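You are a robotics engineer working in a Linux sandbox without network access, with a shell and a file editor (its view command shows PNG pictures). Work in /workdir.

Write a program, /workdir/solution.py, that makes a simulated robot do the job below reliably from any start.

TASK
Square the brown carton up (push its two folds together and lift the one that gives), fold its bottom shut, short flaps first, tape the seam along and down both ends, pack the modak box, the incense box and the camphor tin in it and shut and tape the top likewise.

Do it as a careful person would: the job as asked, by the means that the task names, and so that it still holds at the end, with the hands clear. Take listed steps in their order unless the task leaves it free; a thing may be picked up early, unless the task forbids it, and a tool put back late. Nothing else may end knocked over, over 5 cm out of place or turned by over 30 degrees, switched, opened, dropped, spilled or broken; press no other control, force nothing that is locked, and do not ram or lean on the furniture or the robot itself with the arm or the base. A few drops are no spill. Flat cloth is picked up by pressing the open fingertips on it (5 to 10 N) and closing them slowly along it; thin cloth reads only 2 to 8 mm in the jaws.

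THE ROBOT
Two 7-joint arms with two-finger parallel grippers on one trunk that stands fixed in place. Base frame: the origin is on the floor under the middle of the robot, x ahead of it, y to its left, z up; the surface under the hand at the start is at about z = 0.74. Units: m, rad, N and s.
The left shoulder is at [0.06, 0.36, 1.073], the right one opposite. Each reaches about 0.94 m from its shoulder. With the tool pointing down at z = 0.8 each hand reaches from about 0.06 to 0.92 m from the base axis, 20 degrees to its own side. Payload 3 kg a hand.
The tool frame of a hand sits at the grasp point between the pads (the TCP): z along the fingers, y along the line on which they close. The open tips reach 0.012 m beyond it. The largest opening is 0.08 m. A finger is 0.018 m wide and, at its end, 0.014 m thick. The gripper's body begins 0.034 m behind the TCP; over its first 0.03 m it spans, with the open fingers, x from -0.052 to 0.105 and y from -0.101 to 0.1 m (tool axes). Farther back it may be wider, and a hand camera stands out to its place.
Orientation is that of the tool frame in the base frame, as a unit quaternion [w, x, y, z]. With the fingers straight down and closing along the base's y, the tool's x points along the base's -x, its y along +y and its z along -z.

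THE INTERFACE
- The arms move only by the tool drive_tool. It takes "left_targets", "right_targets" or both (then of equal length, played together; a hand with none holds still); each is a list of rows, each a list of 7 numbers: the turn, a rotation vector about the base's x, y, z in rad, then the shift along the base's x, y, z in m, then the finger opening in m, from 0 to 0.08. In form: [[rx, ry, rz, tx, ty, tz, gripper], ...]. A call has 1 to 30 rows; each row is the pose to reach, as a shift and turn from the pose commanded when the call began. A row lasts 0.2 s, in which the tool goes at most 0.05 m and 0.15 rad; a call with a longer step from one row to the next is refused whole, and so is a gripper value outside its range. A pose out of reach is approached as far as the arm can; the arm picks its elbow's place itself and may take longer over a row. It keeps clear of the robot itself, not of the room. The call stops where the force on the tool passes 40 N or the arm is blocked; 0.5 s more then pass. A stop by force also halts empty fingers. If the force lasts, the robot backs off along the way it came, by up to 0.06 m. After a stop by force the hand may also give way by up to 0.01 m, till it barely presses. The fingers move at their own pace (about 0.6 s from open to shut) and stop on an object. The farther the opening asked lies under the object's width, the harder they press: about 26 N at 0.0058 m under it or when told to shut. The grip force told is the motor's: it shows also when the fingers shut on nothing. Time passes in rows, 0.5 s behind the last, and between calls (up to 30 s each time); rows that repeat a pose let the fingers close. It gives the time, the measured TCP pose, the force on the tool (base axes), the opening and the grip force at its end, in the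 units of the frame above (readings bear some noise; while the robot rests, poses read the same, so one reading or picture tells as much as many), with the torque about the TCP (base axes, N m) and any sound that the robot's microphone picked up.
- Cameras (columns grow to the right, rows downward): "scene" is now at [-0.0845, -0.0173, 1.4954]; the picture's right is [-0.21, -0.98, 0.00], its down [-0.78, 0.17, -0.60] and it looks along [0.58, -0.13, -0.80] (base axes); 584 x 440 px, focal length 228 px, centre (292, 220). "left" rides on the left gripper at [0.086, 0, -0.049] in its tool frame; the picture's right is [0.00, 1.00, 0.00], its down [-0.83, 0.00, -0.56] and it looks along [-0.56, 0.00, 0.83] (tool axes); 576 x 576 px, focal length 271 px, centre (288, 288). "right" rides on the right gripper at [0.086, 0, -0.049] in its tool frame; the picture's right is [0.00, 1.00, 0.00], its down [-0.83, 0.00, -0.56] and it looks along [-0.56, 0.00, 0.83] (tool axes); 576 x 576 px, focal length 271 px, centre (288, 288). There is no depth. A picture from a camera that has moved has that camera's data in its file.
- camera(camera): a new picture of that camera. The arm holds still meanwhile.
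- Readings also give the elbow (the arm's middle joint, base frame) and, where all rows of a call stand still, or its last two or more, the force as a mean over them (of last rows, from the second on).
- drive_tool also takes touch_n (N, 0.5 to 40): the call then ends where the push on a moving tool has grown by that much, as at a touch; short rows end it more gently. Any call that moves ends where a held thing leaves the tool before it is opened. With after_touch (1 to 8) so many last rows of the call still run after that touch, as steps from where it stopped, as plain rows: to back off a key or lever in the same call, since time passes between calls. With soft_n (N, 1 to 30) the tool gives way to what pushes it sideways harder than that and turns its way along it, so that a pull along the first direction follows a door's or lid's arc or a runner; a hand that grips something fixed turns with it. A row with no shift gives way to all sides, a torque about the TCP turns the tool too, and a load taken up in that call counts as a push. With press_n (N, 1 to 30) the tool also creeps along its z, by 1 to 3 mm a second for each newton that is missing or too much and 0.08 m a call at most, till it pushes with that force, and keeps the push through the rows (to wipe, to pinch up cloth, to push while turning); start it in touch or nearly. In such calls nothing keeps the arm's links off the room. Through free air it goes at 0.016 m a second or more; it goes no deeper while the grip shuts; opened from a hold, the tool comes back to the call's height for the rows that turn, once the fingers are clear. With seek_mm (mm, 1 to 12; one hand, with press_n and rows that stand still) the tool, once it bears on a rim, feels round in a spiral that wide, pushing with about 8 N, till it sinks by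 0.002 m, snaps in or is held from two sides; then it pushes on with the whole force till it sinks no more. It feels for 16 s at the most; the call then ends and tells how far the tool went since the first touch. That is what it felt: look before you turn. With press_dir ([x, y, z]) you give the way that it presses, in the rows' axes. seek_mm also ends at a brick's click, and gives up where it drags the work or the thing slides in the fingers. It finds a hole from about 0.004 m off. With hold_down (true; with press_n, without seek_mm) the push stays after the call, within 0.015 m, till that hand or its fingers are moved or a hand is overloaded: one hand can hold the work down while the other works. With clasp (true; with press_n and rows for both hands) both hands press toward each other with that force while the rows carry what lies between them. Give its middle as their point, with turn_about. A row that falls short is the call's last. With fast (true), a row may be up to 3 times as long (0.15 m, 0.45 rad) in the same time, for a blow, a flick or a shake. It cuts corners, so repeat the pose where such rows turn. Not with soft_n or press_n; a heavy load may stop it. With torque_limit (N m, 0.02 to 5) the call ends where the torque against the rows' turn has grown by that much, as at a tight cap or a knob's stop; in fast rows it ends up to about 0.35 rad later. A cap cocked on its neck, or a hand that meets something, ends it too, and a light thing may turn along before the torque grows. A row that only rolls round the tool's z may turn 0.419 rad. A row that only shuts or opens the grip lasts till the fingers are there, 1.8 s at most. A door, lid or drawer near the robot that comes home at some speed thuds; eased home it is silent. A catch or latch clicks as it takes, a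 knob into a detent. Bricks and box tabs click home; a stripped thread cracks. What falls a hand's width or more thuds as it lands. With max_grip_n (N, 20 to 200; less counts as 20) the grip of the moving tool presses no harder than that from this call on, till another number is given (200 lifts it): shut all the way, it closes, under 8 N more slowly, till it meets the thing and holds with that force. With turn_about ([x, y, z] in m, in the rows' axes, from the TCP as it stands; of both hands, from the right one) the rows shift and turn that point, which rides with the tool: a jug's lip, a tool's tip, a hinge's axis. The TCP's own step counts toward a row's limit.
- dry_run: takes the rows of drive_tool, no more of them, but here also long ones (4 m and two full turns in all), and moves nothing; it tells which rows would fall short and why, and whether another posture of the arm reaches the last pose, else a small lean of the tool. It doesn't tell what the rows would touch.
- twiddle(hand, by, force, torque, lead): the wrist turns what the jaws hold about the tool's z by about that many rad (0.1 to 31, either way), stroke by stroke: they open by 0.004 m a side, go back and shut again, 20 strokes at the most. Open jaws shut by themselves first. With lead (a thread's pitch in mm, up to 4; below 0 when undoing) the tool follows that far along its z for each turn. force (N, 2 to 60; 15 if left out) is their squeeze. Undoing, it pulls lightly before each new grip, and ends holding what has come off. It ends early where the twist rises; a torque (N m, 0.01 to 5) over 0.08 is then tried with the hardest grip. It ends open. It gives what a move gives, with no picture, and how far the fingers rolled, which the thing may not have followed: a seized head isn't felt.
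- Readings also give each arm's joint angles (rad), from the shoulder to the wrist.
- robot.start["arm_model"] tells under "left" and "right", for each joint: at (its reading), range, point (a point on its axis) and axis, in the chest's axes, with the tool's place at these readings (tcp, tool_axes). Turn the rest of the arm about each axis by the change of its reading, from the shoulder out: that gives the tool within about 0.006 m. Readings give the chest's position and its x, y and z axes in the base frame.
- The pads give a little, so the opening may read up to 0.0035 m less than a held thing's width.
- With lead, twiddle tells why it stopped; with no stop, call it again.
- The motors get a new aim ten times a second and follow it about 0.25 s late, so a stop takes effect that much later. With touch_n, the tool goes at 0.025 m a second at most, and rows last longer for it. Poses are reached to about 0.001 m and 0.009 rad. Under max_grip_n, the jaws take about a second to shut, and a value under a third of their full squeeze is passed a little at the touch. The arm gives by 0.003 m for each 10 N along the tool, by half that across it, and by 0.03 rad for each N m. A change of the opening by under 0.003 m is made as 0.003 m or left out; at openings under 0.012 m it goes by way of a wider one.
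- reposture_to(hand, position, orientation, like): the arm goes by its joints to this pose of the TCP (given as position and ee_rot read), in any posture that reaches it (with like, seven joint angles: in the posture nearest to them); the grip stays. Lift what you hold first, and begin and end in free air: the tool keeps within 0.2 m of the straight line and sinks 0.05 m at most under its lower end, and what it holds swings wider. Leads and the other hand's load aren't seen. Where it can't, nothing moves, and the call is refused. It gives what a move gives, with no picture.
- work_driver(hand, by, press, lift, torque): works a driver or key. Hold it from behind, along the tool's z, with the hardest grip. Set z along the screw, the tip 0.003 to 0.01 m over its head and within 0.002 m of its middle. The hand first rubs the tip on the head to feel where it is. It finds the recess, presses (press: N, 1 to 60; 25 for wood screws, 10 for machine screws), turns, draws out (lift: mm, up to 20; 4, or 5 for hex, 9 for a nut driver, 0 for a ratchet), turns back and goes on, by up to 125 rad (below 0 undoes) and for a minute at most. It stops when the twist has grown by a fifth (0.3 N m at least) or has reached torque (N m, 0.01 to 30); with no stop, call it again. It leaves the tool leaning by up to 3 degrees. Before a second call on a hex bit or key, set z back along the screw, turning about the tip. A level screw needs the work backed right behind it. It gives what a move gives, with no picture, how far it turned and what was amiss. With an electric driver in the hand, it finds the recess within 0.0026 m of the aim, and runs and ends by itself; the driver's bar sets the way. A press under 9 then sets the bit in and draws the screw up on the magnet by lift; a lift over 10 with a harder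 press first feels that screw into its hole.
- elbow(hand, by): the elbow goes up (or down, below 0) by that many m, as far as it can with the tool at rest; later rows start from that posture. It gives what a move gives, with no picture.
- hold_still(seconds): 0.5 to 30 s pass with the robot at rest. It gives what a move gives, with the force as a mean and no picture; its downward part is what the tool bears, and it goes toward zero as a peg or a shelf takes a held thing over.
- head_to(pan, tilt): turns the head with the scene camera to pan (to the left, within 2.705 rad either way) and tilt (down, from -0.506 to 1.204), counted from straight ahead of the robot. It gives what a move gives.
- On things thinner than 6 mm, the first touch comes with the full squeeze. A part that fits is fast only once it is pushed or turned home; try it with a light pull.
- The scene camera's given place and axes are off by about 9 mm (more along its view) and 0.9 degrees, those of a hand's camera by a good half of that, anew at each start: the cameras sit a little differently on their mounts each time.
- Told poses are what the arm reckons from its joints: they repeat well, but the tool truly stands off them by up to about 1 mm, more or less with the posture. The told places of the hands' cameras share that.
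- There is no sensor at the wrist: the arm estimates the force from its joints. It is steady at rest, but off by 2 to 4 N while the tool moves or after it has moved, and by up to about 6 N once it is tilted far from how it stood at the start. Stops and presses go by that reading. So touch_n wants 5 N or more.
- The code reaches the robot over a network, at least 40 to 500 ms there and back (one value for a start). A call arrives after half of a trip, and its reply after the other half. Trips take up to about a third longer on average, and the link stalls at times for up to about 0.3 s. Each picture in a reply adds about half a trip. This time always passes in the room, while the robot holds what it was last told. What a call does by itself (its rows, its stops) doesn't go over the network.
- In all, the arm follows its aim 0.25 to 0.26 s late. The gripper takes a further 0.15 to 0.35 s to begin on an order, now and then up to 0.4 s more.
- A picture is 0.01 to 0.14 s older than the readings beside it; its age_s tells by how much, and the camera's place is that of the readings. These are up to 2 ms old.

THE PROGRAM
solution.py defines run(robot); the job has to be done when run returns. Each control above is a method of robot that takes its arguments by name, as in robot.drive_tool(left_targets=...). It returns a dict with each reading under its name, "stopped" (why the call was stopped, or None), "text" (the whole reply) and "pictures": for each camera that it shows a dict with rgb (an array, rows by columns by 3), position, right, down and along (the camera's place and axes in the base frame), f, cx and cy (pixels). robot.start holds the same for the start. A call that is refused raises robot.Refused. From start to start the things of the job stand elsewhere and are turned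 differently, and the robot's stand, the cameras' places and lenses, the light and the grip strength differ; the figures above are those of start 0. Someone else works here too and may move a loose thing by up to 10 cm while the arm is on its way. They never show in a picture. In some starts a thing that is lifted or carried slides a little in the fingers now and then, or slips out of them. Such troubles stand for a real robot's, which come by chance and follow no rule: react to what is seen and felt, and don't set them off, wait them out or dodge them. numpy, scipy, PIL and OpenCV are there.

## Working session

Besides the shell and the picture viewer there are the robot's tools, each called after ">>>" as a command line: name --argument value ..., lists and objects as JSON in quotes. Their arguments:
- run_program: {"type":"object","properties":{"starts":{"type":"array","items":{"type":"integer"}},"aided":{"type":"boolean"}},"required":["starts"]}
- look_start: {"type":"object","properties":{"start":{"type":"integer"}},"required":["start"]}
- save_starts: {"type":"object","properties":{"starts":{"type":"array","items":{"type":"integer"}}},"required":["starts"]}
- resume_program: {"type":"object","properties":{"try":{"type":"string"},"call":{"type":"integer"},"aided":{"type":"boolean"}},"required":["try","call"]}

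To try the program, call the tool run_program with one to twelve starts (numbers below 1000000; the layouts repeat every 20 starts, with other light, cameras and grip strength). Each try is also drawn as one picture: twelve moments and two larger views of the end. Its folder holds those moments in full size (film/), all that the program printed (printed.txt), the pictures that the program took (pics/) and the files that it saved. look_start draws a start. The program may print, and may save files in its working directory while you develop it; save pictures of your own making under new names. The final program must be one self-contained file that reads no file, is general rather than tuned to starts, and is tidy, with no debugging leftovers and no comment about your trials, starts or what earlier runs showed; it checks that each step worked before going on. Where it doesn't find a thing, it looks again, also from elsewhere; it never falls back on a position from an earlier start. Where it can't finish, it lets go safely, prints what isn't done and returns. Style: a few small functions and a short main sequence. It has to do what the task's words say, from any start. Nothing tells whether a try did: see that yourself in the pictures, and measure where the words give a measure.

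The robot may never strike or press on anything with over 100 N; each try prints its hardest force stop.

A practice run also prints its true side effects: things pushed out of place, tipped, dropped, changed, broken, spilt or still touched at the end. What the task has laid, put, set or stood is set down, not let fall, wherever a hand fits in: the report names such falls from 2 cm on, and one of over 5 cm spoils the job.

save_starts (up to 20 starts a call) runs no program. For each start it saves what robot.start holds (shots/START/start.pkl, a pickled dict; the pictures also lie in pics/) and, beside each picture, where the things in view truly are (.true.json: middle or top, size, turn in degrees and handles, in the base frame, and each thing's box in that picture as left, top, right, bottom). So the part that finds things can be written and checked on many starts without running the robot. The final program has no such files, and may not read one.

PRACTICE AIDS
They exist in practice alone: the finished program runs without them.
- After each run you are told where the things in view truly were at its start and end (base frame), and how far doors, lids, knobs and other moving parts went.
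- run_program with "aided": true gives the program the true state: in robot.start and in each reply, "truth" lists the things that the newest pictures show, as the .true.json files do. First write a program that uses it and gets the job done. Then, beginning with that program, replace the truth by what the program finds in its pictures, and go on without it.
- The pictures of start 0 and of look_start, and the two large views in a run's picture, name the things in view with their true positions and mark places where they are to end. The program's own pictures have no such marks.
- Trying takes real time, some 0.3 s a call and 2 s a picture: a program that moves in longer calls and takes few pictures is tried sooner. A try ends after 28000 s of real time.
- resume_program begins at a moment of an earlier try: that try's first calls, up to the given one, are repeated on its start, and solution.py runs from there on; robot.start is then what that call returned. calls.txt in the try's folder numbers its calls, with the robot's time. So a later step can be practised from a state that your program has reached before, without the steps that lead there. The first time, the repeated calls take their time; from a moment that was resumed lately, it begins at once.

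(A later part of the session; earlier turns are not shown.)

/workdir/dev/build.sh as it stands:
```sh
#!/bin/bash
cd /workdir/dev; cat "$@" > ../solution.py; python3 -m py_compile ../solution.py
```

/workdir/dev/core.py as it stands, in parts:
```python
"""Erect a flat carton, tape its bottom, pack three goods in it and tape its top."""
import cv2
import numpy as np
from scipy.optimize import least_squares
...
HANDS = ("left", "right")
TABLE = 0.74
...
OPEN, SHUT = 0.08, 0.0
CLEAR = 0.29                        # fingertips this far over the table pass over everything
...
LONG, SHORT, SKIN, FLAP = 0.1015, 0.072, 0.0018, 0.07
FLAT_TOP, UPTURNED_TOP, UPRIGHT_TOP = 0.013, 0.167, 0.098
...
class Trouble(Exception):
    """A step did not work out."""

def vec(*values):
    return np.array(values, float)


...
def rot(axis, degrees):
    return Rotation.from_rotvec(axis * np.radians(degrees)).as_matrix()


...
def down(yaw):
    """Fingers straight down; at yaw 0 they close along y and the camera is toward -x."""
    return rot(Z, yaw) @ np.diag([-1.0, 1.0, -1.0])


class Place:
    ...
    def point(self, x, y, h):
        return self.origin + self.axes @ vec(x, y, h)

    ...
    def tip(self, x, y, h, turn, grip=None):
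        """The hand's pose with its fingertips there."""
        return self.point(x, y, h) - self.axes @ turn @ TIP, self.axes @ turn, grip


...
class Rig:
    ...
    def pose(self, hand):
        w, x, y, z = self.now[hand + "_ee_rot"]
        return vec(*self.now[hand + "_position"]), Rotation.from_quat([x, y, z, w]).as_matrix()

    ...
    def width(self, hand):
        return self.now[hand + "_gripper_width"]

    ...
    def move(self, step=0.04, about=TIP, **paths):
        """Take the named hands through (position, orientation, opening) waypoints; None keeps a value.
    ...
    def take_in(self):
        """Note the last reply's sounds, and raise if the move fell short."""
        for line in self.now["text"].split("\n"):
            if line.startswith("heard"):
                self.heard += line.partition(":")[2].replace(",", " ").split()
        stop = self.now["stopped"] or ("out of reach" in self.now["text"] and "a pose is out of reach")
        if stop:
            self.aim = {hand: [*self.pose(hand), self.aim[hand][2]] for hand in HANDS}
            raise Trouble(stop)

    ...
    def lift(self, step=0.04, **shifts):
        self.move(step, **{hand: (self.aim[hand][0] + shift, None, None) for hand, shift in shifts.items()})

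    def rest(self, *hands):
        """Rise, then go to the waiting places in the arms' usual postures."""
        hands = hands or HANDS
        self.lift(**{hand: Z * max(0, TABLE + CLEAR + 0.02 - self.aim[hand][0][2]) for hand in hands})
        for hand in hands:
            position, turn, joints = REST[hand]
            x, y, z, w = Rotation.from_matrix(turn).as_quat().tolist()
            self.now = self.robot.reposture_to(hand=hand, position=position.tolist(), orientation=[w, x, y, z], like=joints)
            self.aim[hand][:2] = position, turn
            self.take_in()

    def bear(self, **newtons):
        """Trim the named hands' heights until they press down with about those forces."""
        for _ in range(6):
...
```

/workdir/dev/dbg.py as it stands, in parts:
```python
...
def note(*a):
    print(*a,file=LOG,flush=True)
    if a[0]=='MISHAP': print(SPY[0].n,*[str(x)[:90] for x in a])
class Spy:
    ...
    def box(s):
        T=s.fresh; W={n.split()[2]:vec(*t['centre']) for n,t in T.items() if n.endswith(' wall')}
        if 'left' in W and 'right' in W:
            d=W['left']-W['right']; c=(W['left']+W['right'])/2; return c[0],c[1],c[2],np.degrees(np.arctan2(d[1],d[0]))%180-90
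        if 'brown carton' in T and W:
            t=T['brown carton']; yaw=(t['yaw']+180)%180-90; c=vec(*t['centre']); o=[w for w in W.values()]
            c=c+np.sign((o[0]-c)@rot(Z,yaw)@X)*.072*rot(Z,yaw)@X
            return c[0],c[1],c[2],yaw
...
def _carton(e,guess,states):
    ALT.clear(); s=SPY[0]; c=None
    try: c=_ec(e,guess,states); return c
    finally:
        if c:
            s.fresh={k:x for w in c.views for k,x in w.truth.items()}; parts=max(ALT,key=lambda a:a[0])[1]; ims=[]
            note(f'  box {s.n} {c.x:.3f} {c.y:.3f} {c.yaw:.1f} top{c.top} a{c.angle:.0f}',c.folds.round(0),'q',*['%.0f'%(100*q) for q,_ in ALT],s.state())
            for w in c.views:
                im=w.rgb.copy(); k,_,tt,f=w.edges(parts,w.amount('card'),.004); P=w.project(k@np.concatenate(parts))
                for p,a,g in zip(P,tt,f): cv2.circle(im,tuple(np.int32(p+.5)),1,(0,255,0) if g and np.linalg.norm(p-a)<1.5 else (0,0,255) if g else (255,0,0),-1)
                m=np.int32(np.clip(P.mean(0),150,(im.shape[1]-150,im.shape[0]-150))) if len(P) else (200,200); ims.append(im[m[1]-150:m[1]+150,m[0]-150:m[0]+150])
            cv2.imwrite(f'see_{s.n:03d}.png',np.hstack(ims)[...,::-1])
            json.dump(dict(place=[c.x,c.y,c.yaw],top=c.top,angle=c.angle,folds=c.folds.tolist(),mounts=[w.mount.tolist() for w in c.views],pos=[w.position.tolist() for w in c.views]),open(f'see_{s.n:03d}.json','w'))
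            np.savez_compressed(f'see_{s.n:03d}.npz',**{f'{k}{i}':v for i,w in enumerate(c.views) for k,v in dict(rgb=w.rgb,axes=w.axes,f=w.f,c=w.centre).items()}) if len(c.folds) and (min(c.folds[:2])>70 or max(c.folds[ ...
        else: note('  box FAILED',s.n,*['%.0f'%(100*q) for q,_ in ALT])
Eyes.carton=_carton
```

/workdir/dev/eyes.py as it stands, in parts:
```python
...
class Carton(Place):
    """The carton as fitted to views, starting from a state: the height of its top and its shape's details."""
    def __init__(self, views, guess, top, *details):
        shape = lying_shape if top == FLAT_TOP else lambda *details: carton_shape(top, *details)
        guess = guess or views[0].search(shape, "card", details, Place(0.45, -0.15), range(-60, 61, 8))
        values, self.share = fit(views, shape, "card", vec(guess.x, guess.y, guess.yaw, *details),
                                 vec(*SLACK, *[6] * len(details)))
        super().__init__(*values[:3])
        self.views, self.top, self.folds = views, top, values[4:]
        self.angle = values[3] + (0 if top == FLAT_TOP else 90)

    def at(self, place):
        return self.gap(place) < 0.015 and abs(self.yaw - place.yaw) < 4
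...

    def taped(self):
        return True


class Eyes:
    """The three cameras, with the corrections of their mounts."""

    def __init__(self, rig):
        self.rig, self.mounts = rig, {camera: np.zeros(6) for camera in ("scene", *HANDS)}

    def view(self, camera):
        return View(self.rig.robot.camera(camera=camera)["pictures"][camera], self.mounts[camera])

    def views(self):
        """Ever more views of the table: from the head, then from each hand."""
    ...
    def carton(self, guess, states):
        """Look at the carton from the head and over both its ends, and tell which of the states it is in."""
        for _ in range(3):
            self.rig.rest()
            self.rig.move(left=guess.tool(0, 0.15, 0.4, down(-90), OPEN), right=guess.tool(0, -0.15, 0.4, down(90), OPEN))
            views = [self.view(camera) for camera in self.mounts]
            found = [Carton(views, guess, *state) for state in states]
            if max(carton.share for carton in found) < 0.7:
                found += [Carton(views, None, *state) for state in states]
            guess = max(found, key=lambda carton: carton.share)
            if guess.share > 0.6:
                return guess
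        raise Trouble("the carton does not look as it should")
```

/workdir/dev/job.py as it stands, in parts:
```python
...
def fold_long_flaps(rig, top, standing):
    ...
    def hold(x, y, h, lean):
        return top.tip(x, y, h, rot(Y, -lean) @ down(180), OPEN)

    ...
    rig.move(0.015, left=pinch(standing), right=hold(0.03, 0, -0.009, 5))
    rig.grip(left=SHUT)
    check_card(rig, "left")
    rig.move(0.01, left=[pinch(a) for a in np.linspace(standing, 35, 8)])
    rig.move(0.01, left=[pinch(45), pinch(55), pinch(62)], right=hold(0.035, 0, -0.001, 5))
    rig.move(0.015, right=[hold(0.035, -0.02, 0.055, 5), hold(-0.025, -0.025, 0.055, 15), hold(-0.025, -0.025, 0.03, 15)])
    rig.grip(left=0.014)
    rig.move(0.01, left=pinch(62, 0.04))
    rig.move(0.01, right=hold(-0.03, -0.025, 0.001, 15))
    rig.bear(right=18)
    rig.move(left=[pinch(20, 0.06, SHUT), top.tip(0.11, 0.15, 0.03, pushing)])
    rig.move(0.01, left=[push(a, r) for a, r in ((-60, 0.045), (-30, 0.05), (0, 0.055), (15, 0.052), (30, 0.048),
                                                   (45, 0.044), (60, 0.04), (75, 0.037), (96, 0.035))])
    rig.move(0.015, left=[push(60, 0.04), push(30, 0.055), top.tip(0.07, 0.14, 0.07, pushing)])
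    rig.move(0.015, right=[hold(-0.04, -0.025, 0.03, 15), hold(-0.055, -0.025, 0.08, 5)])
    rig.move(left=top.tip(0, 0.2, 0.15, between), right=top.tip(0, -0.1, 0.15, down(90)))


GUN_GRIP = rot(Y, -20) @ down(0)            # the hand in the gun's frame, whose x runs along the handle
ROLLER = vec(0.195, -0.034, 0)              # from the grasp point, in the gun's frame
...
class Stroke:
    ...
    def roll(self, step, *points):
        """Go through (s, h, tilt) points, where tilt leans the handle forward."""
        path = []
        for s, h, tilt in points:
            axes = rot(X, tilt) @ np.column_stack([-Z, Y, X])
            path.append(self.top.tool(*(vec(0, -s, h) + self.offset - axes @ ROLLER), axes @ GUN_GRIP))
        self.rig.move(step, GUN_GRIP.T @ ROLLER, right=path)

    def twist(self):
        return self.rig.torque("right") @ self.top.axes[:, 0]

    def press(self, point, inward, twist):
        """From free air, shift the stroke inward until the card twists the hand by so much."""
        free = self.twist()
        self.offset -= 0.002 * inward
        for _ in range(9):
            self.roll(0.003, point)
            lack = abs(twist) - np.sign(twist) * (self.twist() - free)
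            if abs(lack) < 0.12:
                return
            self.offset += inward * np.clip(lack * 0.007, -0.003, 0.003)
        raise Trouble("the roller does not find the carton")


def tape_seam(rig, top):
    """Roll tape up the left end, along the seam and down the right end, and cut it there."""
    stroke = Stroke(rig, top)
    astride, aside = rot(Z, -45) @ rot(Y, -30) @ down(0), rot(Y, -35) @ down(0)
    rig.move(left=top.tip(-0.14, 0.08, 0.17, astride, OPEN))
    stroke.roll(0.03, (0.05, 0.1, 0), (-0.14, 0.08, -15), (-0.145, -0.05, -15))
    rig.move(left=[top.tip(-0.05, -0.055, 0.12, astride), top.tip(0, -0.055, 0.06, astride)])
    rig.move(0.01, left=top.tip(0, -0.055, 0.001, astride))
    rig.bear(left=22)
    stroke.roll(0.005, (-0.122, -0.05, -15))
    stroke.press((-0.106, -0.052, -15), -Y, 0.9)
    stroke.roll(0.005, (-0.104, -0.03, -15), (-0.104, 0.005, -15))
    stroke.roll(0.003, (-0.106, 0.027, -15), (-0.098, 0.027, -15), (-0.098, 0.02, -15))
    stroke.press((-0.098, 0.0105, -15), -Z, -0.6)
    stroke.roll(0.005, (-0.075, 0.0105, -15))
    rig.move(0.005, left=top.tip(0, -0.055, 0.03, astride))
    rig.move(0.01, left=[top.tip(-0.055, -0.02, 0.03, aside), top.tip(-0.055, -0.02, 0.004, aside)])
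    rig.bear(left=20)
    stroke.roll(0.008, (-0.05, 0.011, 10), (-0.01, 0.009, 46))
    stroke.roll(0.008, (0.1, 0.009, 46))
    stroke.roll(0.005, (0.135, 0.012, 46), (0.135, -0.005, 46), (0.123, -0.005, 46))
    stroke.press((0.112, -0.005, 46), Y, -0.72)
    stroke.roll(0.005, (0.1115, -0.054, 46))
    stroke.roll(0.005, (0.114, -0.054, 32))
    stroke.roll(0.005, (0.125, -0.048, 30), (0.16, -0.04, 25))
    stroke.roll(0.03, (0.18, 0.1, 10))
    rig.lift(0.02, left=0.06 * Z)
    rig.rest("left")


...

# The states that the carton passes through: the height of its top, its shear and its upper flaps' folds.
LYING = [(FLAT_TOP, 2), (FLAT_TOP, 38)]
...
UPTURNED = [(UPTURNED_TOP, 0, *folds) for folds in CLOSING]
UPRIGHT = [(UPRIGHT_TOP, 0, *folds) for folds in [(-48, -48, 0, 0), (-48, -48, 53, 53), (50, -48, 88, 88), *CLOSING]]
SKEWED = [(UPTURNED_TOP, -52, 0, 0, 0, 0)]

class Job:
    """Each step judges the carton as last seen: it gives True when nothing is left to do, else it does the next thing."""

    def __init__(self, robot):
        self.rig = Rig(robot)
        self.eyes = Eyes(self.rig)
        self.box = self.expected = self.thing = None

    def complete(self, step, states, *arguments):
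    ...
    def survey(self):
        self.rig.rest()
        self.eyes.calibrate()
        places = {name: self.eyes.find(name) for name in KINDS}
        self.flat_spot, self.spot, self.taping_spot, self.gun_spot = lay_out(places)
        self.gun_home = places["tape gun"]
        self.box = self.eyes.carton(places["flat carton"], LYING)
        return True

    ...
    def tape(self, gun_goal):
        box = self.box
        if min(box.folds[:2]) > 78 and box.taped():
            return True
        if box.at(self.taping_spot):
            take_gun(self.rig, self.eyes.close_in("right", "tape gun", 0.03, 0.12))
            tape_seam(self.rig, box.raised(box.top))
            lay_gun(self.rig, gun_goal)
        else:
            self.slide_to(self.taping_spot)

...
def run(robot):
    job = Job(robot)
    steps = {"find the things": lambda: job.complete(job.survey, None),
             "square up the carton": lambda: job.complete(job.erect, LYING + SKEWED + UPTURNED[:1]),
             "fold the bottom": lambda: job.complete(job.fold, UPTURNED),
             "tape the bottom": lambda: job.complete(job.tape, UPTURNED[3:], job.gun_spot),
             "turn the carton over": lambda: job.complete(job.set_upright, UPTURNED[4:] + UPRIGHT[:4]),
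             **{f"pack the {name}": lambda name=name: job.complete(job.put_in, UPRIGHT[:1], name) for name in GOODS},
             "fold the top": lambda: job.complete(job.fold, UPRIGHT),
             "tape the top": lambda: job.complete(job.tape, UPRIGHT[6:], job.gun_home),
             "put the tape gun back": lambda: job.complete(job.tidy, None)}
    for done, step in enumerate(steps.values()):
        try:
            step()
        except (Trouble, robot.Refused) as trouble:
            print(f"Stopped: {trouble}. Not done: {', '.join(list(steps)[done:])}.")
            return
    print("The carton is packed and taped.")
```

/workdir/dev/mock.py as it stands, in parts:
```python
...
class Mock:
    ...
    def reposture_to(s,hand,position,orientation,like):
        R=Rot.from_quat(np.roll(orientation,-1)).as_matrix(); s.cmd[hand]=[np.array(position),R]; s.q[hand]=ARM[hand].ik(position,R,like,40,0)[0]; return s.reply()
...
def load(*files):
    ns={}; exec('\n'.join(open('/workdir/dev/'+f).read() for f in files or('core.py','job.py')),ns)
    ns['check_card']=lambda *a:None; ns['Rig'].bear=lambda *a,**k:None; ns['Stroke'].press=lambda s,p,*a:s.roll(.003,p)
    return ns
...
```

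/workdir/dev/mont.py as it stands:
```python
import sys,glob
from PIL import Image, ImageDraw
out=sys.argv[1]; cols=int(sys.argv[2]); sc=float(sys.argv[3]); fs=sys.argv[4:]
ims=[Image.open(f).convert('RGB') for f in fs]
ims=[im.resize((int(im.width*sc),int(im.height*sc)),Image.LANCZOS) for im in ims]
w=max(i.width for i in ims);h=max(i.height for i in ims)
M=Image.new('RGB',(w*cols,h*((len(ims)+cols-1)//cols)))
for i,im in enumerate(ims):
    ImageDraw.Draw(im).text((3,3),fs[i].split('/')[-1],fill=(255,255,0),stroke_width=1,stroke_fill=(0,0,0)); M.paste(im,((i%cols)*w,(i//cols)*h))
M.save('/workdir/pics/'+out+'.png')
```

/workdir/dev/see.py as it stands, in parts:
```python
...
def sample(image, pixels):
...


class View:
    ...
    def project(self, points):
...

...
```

```bash
cd /workdir/dev; python3 - <<'EOT'
s=open('core.py').read()
s=s.replace('import cv2\n','from contextlib import suppress\n\nimport cv2\n')
s=s.replace('''def vec(''','''class OutOfReach(Trouble):
    """An arm got only near a pose."""


def vec(''',1)
s=s.replace('''        stop = self.now["stopped"] or ("out of reach" in self.now["text"] and "a pose is out of reach")
        if stop:
            self.aim = {hand: [*self.pose(hand), self.aim[hand][2]] for hand in HANDS}
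            raise Trouble(stop)''','''        if self.now["stopped"] or "out of reach" in self.now["text"]:
            self.aim = {hand: [*self.pose(hand), self.aim[hand][2]] for hand in HANDS}
            raise Trouble(self.now["stopped"]) if self.now["stopped"] else OutOfReach("a pose is out of reach")''')
s=s.replace('''        self.lift(**{hand: Z * max(0, TABLE + CLEAR + 0.02 - self.aim[hand][0][2]) for hand in hands})
''','''        with suppress(OutOfReach):
            self.lift(**{hand: Z * max(0, TABLE + CLEAR + 0.02 - self.aim[hand][0][2]) for hand in hands})
''')
s=s.replace('''            self.now = self.robot.reposture_to(hand=hand, position=position.tolist(), orientation=[w, x, y, z], like=joints)
            self.aim[hand][:2] = position, turn
            self.take_in()''','''            try:
                self.now = self.robot.reposture_to(hand=hand, position=position.tolist(), orientation=[w, x, y, z], like=joints)
                self.aim[hand][:2] = position, turn
                self.take_in()
            except self.robot.Refused:
                self.move(**{hand: (position, turn, None)})''')
open('core.py','w').write(s)

s=open('eyes.py').read()
a=s.index('    def taped(self)'); b=s.index('class Eyes:')
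s=s[:a]+'''    def tape_at(self, y, h, views):
        """Whether the middle of the carton is there more saturated than the card beside it."""
        points = np.array([self.point(x, y, h) for x in (-0.045, -0.012, 0.012, 0.045)])
        shades = [sample(view.saturation, view.project(points))[:, 0] for view in views]
        return any(min(b - a, c - d) > 0.08 for a, b, c, d in shades)

    def seam_taped(self):
        return sum(self.tape_at(y, self.top, self.views[1:]) for y in np.linspace(-0.085, 0.085, 7)) >= 6

    def ends_taped(self):
        return all(self.tape_at(side * LONG, self.top - depth, [view])
                   for side, view in zip((1, -1), self.views[1:]) for depth in (0.02, 0.034))


'''+s[b:]
s=s.replace('''        self.angle = values[3] + (0 if top == FLAT_TOP else 90)
''','''        self.angle = values[3] + (0 if top == FLAT_TOP else 90)
        self.merit = self.share + 0.2 * (self.seam_taped() == (min(details[1:], default=0) == 90))
''')
s=s.replace('''            if max(carton.share for carton in found) < 0.7:
                found += [Carton(views, None, *state) for state in states]
            guess = max(found, key=lambda carton: carton.share)
''','''            if max(carton.share for carton in found) < 0.7:
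                found = [max(carton, Carton(views, None, *state), key=lambda carton: carton.merit) for carton, state in zip(found, states)]
            guess = found[np.argmax([carton.merit + 0.03 * progress for progress, carton in enumerate(found)])]
''')
open('eyes.py','w').write(s)

s=open('job.py').read()
a=s.index('# The states that the carton'); b=s.index('class Job:')
s=s[:a]+'''def closing(top, standing):
    """The carton's states from open to taped: the height of its top, its shear and its upper flaps' folds."""
    return [(top, 0, standing, standing, 0, 0), (top, 0, standing, standing, 53, 53), (top, 0, 50, standing, 88, 88),
            (top, 0, 50, 50, 88, 88), (top, 0, 90, 90, 90, 90)]


BOTTOM, TOP = closing(UPTURNED_TOP, 0), closing(UPRIGHT_TOP, -49)
ERECTING = [(FLAT_TOP, 2), (FLAT_TOP, 38), (UPTURNED_TOP, -52, 0, 0, 0, 0), BOTTOM[0]]
TURNING = [BOTTOM[4], (UPRIGHT_TOP, 0, 0, 0, 0, 0), TOP[0]]


'''+s[b:]
s=s.replace('places["flat carton"], LYING)','places["flat carton"], ERECTING[:1])').replace('LYING + SKEWED + UPTURNED[:1]','ERECTING').replace('job.fold, UPTURNED)','job.fold, BOTTOM[:4])').replace('UPTURNED[3:]','BOTTOM[3:]').replace('UPTURNED[4:] + UPRIGHT[:4]','TURNING').replace('UPRIGHT[:1]','TOP[:1]').replace('job.fold, UPRIGHT)','job.fold, TOP[:4])').replace('UPRIGHT[6:]','TOP[3:]')
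s=s.replace('if min(box.folds[:2]) > 78 and box.taped():','if box.seam_taped() and box.ends_taped():')
s=s.replace('rig.move(0.01, right=hold(-0.03, -0.025, 0.001, 15))','rig.move(0.006, right=hold(-0.03, -0.025, 0.004, 15))')
s=s.replace('GUN_GRIP = rot(Y, -20)','GUN_GRIP = rot(Y, -23)')
s=s.replace('''        """From free air, shift the stroke inward until the card twists the hand by so much."""
        free = self.twist()
        self.offset -= 0.002 * inward
        for _ in range(9):
            self.roll(0.003, point)
            lack = abs(twist) - np.sign(twist) * (self.twist() - free)
            if abs(lack) < 0.12:
                return
''','''        """From free air, shift the stroke inward until the card twists the hand by so much, or pries the jaws.

        Gives the way by which the gun then yields in the jaws.
        """
        free, snug = self.twist(), self.rig.width("right")
        self.offset -= 0.002 * inward
        for _ in range(12):
            self.roll(0.003, point)
            lack, pried = abs(twist) - np.sign(twist) * (self.twist() - free), self.rig.width("right") - snug
            if abs(lack) < 0.12 or pried > 0.001:
                return inward * 10 * pried
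''')
s=s.replace('''    stroke.press((-0.106, -0.052, -15), -Y, 0.9)
    stroke.roll(0.005, (-0.104, -0.03, -15), (-0.104, 0.005, -15))
''','''    yielded = stroke.press((-0.106, -0.045, -15), -Y, 0.9)
    stroke.roll(0.005, (-0.104, -0.03, -15), (-0.104, 0.005, -15))
    stroke.offset -= yielded
''').replace('(-0.145, -0.05, -15)','(-0.145, -0.045, -15)').replace('(-0.122, -0.05, -15)','(-0.122, -0.045, -15)').replace('-0.054, 46','-0.046, 46').replace('-0.054, 32','-0.046, 32').replace('(0.125, -0.048, 30), (0.16, -0.04, 25)','(0.125, -0.04, 30), (0.16, -0.032, 25)')
open('job.py','w').write(s)
s=open('dbg.py').read()
s=s.replace("parts=max(ALT,key=lambda a:a[0])[1]","parts=[p for q,p in ALT if q==c.share][0]").replace("c.folds.round(0),'q',","c.folds.round(0),'T'*c.seam_taped()+'E'*c.ends_taped(),'q',")
a=s.index("            np.savez_compressed"); b=s.index("        else: note('  box FAILED'")
s=s[:a]+s[b:]
s+='''
def inspect(rig,top):
    rig.move(left=top.tip(0,.15,.16,down(-90),OPEN),right=top.tip(0,-.15,.16,down(90),OPEN))
    rig.move(left=top.tip(0,.135,.03,rot(X,-12)@down(-90),OPEN),right=top.tip(0.02,-.135,.03,rot(X,5)@down(90),OPEN))
    rig.robot.camera(camera='left'); rig.robot.camera(camera='right')
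'''
open('dbg.py','w').write(s)
EOT
cat > part.sh <<'EOT'
#!/bin/bash
# part.sh run_for_mounts 'body'
cd /workdir/dev
M=$(python3 -c "import glob,json;print(json.load(open(sorted(glob.glob('/workdir/runs/$1/see_*.json'))[0]))['mounts'])")
cat > _part.py <<EOT
def run(robot):
    job=Job(Spy(robot)); rig=job.rig; eyes=job.eyes; pic=lambda c='scene':rig.robot.camera(camera=c)
    for m,v in zip(eyes.mounts.values(),$M): m[:]=v
    for h in HANDS:
        if rig.now[h+'_grasp_force']>5: rig.aim[h][2]=SHUT
    try:
$(echo "$2" | sed 's/^/        /')
    except Trouble as e: print('TROUBLE',e); pic(); pic('left'); pic('right')
EOT
./build.sh core.py see.py eyes.py job.py dbg.py _part.py
EOT
grep -E 'see 15[0-9]|box 151' ../runs/064_start26/log.txt | cut -c1-100
```

```text
  box 151 0.382 -0.169 -35.9 top0.167 a88 [53. 52. 84. 81.] q 77 74 (0.379,-0.170,0.859,-35) bbf=51 
  see 155 red1 0.383 -0.471 10.1 q0.84 err -0 4 0
  see 157 red1 0.384 -0.475 9.3 q0.90 err 1 -1 -1
  see 159 red1 0.384 -0.476 9.4 q0.96 err 1 -2 -1bash: EOT: command not found
```

```bash
cd /workdir/dev; cat > part.sh <<'XEOF'
#!/bin/bash
# part.sh run_for_mounts 'body'
cd /workdir/dev
M=$(python3 -c "import glob,json;print(json.load(open(sorted(glob.glob('/workdir/runs/$1/see_*.json'))[0]))['mounts'])")
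cat > _part.py <<EOT
def run(robot):
    job=Job(Spy(robot)); rig=job.rig; eyes=job.eyes; pic=lambda c='scene':rig.robot.camera(camera=c)
    for m,v in zip(eyes.mounts.values(),$M): m[:]=v
    for h in HANDS:
        if rig.now[h+'_grasp_force']>5: rig.aim[h][2]=SHUT
    try:
$(echo "$2" | sed 's/^/        /')
    except Trouble as e: print('TROUBLE',e); pic(); pic('left'); pic('right')
EOT
./build.sh core.py see.py eyes.py job.py dbg.py _part.py
XEOF
cat > tl.sh <<'XEOF'
#!/bin/bash
# tl.sh run regex : right hand trace
grep -E "^  ( \.|!!) \[($2)\]|^  held|^[a-zM]|^  box" /workdir/runs/$1/log.txt | sed -E 's/^ +(\.|!!) (\[[0-9]+\]) l \[[^]]*\] F(\[[^]]*\]) T[-0-9.]+ w[0-9.]+/\2 \3/; s/ [bflr][bt]f=[-0-9]*//g; s/ [bflr][bt]?f?=?$//; s/ +/ /g' | cut -c1-${3:-150}
XEOF
chmod +x tl.sh; ./part.sh 064_start26 'pic(); box=Place(.382,-.169,-35.9); gun=Place(.384,-.476,9.4)
take_gun(rig,gun); tape_seam(rig,box.raised(UPTURNED_TOP)); lay_gun(rig,gun); eyes.carton(box,BOTTOM[3:])'
```

```text
(no output)
```

>>> resume_program --try "064_start26" --call 159 --aided true

```text
start 26: the program ran to its end; ended at 371 s after 54 calls; force stops 0; side effects: none; picture: runs/065_start26/film.png
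truly, at the start (base frame, m): brown carton middle [0.385, -0.109, 0.742], turned -91.0 degrees; modak box middle [0.305, 0.196, 0.76], turned -77.0 degrees; brown carton inside top [0.343, -0.107, 0.813], turned -91.0 degrees; incense box middle [0.386, 0.178, 0.755], turned -94.0 degrees; camphor tin middle [0.511, 0.123, 0.757], turned -80.0 degrees; carton leaflet middle [0.693, -0.1, 0.873], turned -82.0 degrees; brown carton back top flap middle [0.465, -0.251, 0.751], turned to 0.0 degrees (shut 90.0, open 0.0); brown carton front top flap middle [0.469, -0.111, 0.742], turned to 0.0 degrees (shut 90.0, open 0.0); brown carton left top flap middle [0.466, -0.08, 0.748], turned to 0.0 degrees (shut 90.0, open 0.0); brown carton back wall middle [0.382, -0.248, 0.751], turned to 178.0 degrees (shut 90.0, open 0.0); brown carton left wall middle [0.386, -0.078, 0.748], turned to 2.0 degrees (shut 90.0, open 0.0); red tape gun middle [0.433, -0.449, 0.769], turned 10.0 degrees; brown carton back bottom flap middle [0.298, -0.246, 0.751], turned to 0.0 degrees (shut 90.0, open 0.0); brown carton front bottom flap middle [0.301, -0.106, 0.742], turned to 0.0 degrees (shut 90.0, open 0.0); brown carton left bottom flap middle [0.306, -0.076, 0.748], turned to 0.0 degrees (shut 90.0, open 0.0)
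truly, at the end (base frame, m): brown carton middle [0.322, -0.125, 0.859], turned -125.0 degrees; modak box middle [0.305, 0.196, 0.76], turned -77.0 degrees; brown carton inside top [0.38, -0.167, 0.901], turned -125.0 degrees; incense box middle [0.386, 0.178, 0.755], turned -94.0 degrees; camphor tin middle [0.511, 0.123, 0.757], turned -80.0 degrees; brown carton right bottom flap middle [0.341, -0.224, 0.903], turned to 90.0 degrees (shut 90.0, open 0.0); brown carton left bottom flap middle [0.416, -0.114, 0.903], turned to 90.0 degrees (shut 90.0, open 0.0); brown carton back bottom flap middle [0.406, -0.193, 0.907], turned to 90.2 degrees (shut 90.0, open 0.0); brown carton front bottom flap middle [0.351, -0.146, 0.907], turned to 90.3 degrees (shut 90.0, open 0.0); brown carton right wall middle [0.319, -0.252, 0.859], turned to 87.4 degrees (shut 90.0, open 0.0); brown carton left wall middle [0.438, -0.086, 0.859], turned to 87.4 degrees (shut 90.0, open 0.0); brown carton back wall middle [0.435, -0.213, 0.859], turned to 92.6 degrees (shut 90.0, open 0.0); brown carton right top flap middle [0.319, -0.252, 0.779], turned to 0.7 degrees (shut 90.0, open 0.0); brown carton left top flap middle [0.438, -0.086, 0.779], turned to -1.0 degrees (shut 90.0, open 0.0); carton leaflet middle [0.693, -0.1, 0.873], turned -82.0 degrees; brown carton front top flap middle [0.322, -0.126, 0.775], turned to 1.5 degrees (shut 90.0, open 0.0)
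truly, parts that move: brown carton back top flap turns from 90 (shut) to 0 (open) degrees: 0 at the start, -3.5 to 1.9 on the way, 1.4 at the end; brown carton front top flap turns from 90 (shut) to 0 (open) degrees: 0 at the start, 0 to 9.9 on the way, 1.5 at the end; brown carton left top flap turns from 90 (shut) to 0 (open) degrees: 0 at the start, -1.1 to 0 on the way, -1 at the end; brown carton back wall turns from 90 (shut) to 0 (open) degrees: 178 at the start, 45 to 178 on the way, 92.6 at the end; brown carton left wall turns from 90 (shut) to 0 (open) degrees: 2 at the start, 2 to 135 on the way, 87.4 at the end; brown carton back bottom flap turns from 90 (shut) to 0 (open) degrees: 0 at the start, -9.4 to 90.3 on the way, 90.2 at the end; brown carton front bottom flap turns from 90 (shut) to 0 (open) degrees: 0 at the start, -1.1 to 90.3 on the way, 90.3 at the end; brown carton left bottom flap turns from 90 (shut) to 0 (open) degrees: 0 at the start, -7.4 to 107.9 on the way, 90 at the end
```

```bash
cd /workdir/runs; ../dev/tl.sh 065_start26 '[1-9]|[1-4][0-9]' 140; python3 ../dev/mont.py a 1 1.4 065_start26/see_*.png
```

```text
[2] [-1. 0. 1.] r [ 0.384 -0.476 0.821] F[-2. -1. 2.] T0.33 w0.0599 (0.379,-0.170,0.859,-35) 
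[3] [-1. -1. 2.] r [ 0.385 -0.476 0.769] F[-1. -0. 2.] T0.28 w0.0599 (0.379,-0.170,0.859,-35) 
 held 4 red tape gun [-49. 17. 21. 38. -0. -16.] w0.0219
[4] [-2. -1. 2.] r [ 0.384 -0.476 0.769] F[-1. 1. 2.] T0.34 w0.0219 (0.379,-0.170,0.859,-35) 
[5] [-2. -1. 1.] r [ 0.453 -0.466 1.04 ] F[-2. -0. -5.] T-0.01 w0.0219 (0.379,-0.170,0.859,-35) 
take_gun 1-5 F3/5 G24
[6] [-0. 1. 1.] r [ 0.453 -0.465 1.041] F[-1. -1. -4.] T-0.06 w0.0219 (0.379,-0.170,0.859,-35) 
[7] [ 1. -0. 1.] r [0.516 0.015 1.041] F[-2. -1. -3.] T0.07 w0.0219 (0.379,-0.170,0.859,-35) 
[8] [-0. -1. 1.] r [0.516 0.016 1.042] F[-2. 0. -5.] T0.01 w0.0219 (0.379,-0.170,0.859,-35) 
[9] [ 2. -0. 13.] r [0.516 0.016 1.042] F[-1. 0. -5.] T0.01 w0.0219 (0.377,-0.169,0.859,-35) 
[10] [ 2. -1. 17.] r [0.516 0.015 1.042] F[-1. 0. -5.] T0.02 w0.0219 (0.378,-0.169,0.859,-36) 
[11] [ 1. -1. 20.] r [0.516 0.015 1.042] F[-1. 0. -5.] T-0.00 w0.0219 (0.378,-0.169,0.859,-35) 
[12] [ 2. -1. 19.] r [ 0.502 -0.003 1.042] F[-2. 2. -4.] T-0.13 w0.0219 (0.378,-0.169,0.859,-35) 
[13] [ 2. -1. 20.] r [ 0.495 -0.013 1.042] F[-1. 3. -5.] T0.43 w0.0219 (0.378,-0.169,0.859,-35) 
[14] [ 2. -1. 20.] r [ 0.494 -0.015 1.042] F[-1. 3. -5.] T0.53 w0.0219 (0.378,-0.169,0.859,-35) rip
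[15] [ 2. -1. 20.] r [ 0.493 -0.017 1.043] F[-2. 4. -5.] T0.55 w0.0221 (0.378,-0.169,0.859,-35) 
[16] [ 2. -1. 20.] r [ 0.492 -0.017 1.043] F[-2. 4. -4.] T0.58 w0.0221 (0.378,-0.169,0.859,-35) 
[17] [ 1. -1. 20.] r [ 0.491 -0.019 1.043] F[-1. 4. -4.] T0.63 w0.0224 (0.378,-0.169,0.859,-35) 
[18] [ 2. -1. 19.] r [ 0.491 -0.019 1.043] F[-1. 4. -5.] T0.61 w0.0224 (0.378,-0.169,0.859,-35) 
[19] [ 2. -1. 19.] r [ 0.49 -0.02 1.042] F[-2. 4. -3.] T0.69 w0.0227 (0.378,-0.169,0.859,-35) 
 held 20 red tape gun [-48. 21. 23. 36. -2. -15.] w0.0230
[20] [ 2. -1. 20.] r [ 0.488 -0.022 1.093] F[-1. 3. -3.] T0.72 w0.0230 (0.378,-0.169,0.859,-35) rip
[21] [ 2. -2. 20.] r [ 0.489 -0.022 1.107] F[-1. -0. -4.] T0.10 w0.0219 (0.378,-0.169,0.859,-35) 
 held 22 red tape gun [-50. 17. 23. 36. -1. -15.] w0.0219
[22] [ 2. -1. 19.] r [ 0.489 -0.021 1.1 ] F[-1. 0. 0.] T-0.13 w0.0219 (0.378,-0.169,0.859,-35) rip
[23] [ 2. -1. 19.] r [ 0.489 -0.021 1.099] F[-1. 1. 4.] T-0.49 w0.0219 (0.378,-0.169,0.859,-35) 
[24] [ 2. -1. 19.] r [ 0.476 -0.039 1.099] F[-2. 0. 3.] T-0.44 w0.0219 (0.378,-0.169,0.859,-35) rip
[25] [ 1. -0. -1.] r [ 0.475 -0.04 1.099] F[-2. -1. 5.] T-0.59 w0.0219 (0.378,-0.169,0.859,-36) 
[26] [ 1. 1. 11.] r [ 0.475 -0.04 1.099] F[-1. 0. 3.] T-0.58 w0.0219 (0.378,-0.169,0.859,-35) 
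[27] [-2. 2. 17.] r [ 0.475 -0.04 1.099] F[-0. -0. 3.] T-0.62 w0.0219 (0.379,-0.170,0.859,-35) 
[28] [-2. 2. 18.] r [ 0.341 -0.227 1.093] F[-1. -0. 6.] T0.47 w0.0219 (0.379,-0.170,0.859,-35) rip, rip, rip
[29] [-1. 1. 18.] r [ 0.32 -0.255 1.077] F[0. 1. 2.] T0.57 w0.0219 (0.379,-0.170,0.859,-35) rip
[30] [-1. 1. 17.] r [ 0.256 -0.344 1.077] F[0. 0. 3.] T0.57 w0.0221 (0.379,-0.170,0.859,-35) rip, rip
[31] [-1. 1. 17.] r [ 0.242 -0.363 1.061] F[-1. -2. -4.] T-0.25 w0.0219 (0.379,-0.170,0.859,-35) 
[32] [-1. 1. 17.] r [ 0.247 -0.356 1.062] F[-0. -4. -4.] T-0.72 w0.0221 (0.379,-0.170,0.859,-35) 
[33] [-1. 1. 17.] r [ 0.248 -0.355 1.062] F[-1. -4. -3.] T-0.75 w0.0224 (0.379,-0.170,0.859,-35) 
[34] [-1. 1. 17.] r [ 0.249 -0.353 1.062] F[ 0. -5. -4.] T-0.69 w0.0227 (0.379,-0.170,0.859,-35) 
 held 35 red tape gun [-51. 14. 21. 36. 2. -15.] w0.0227
[35] [-1. 1. 17.] r [ 0.249 -0.352 1.062] F[-0. -5. -3.] T-0.74 w0.0227 (0.379,-0.170,0.859,-35) 
[36] [-0. 1. 17.] r [ 0.251 -0.351 1.062] F[-0. -5. -4.] T-0.76 w0.0230 (0.379,-0.170,0.859,-35) 
[37] [-0. 2. 17.] r [ 0.252 -0.35 1.021] F[-1. -6. -1.] T-0.75 w0.0232 (0.379,-0.170,0.859,-35) snap, rip, snap
[38] [-1. 2. 17.] r [ 0.273 -0.319 1.045] F[ 0. -11. 4.] T-0.65 w0.0235 (0.379,-0.169,0.859,-35) 
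[39] [-1. 1. 17.] r [ 0.261 -0.336 1.066] F[-0. 1. -4.] T-0.23 w0.0235 (0.379,-0.169,0.859,-35) 
[40] [-1. 1. 17.] r [ 0.28 -0.31 1.205] F[-1. -0. -5.] T-0.18 w0.0221 (0.379,-0.169,0.859,-35) 
[41] [-2. -3. -0.] r [ 0.28 -0.311 1.205] F[-1. -1. -6.] T-0.18 w0.0219 (0.379,-0.169,0.859,-36) 
[42] [ 2. -1. 2.] r [ 0.28 -0.311 1.205] F[-0. -1. -6.] T-0.21 w0.0219 (0.379,-0.169,0.859,-36) 
tape_seam 5-43 F20/12 l(0.01, 1) 14:r 20:r 22:r 24:r 28:rrr 29:r 30:rr 37:snap, rsnap
 held 44 red tape gun [-49. 17. 27. 33. -0. -17.] w0.0219
[44] [-2. -2. -0.] r [ 0.395 -0.475 0.786] F[-0. 1. -2.] T0.10 w0.0219 (0.379,-0.169,0.859,-36) 
 held 45 red tape gun [-51. 18. 23. 34. 1. -14.] w0.0219
[45] [-1. -2. -0.] r [ 0.384 -0.477 0.771] F[-1. 0. -2.] T0.18 w0.0219 (0.379,-0.169,0.859,-36) 
[46] [-2. -3. -0.] r [ 0.384 -0.477 0.77 ] F[-0. 0. 0.] T0.26 w0.0599 (0.379,-0.169,0.859,-36) 
[47] [-2. -0. 0.] r [ 0.413 -0.471 0.98 ] F[-1. 0. -0.] T0.02 w0.0599 (0.379,-0.169,0.859,-36) 
lay_gun 43-47 F3/2
[48] [-2. -1. -1.] r [ 0.413 -0.471 1.05 ] F[-2. 0. -2.] T0.08 w0.0599 (0.379,-0.169,0.859,-36) 
 box 54 0.380 -0.168 -35.8 top0.167 a87 [82. 84. 85. 83.] TE q 94 94 (0.379,-0.169,0.859,-36) rw=87
```

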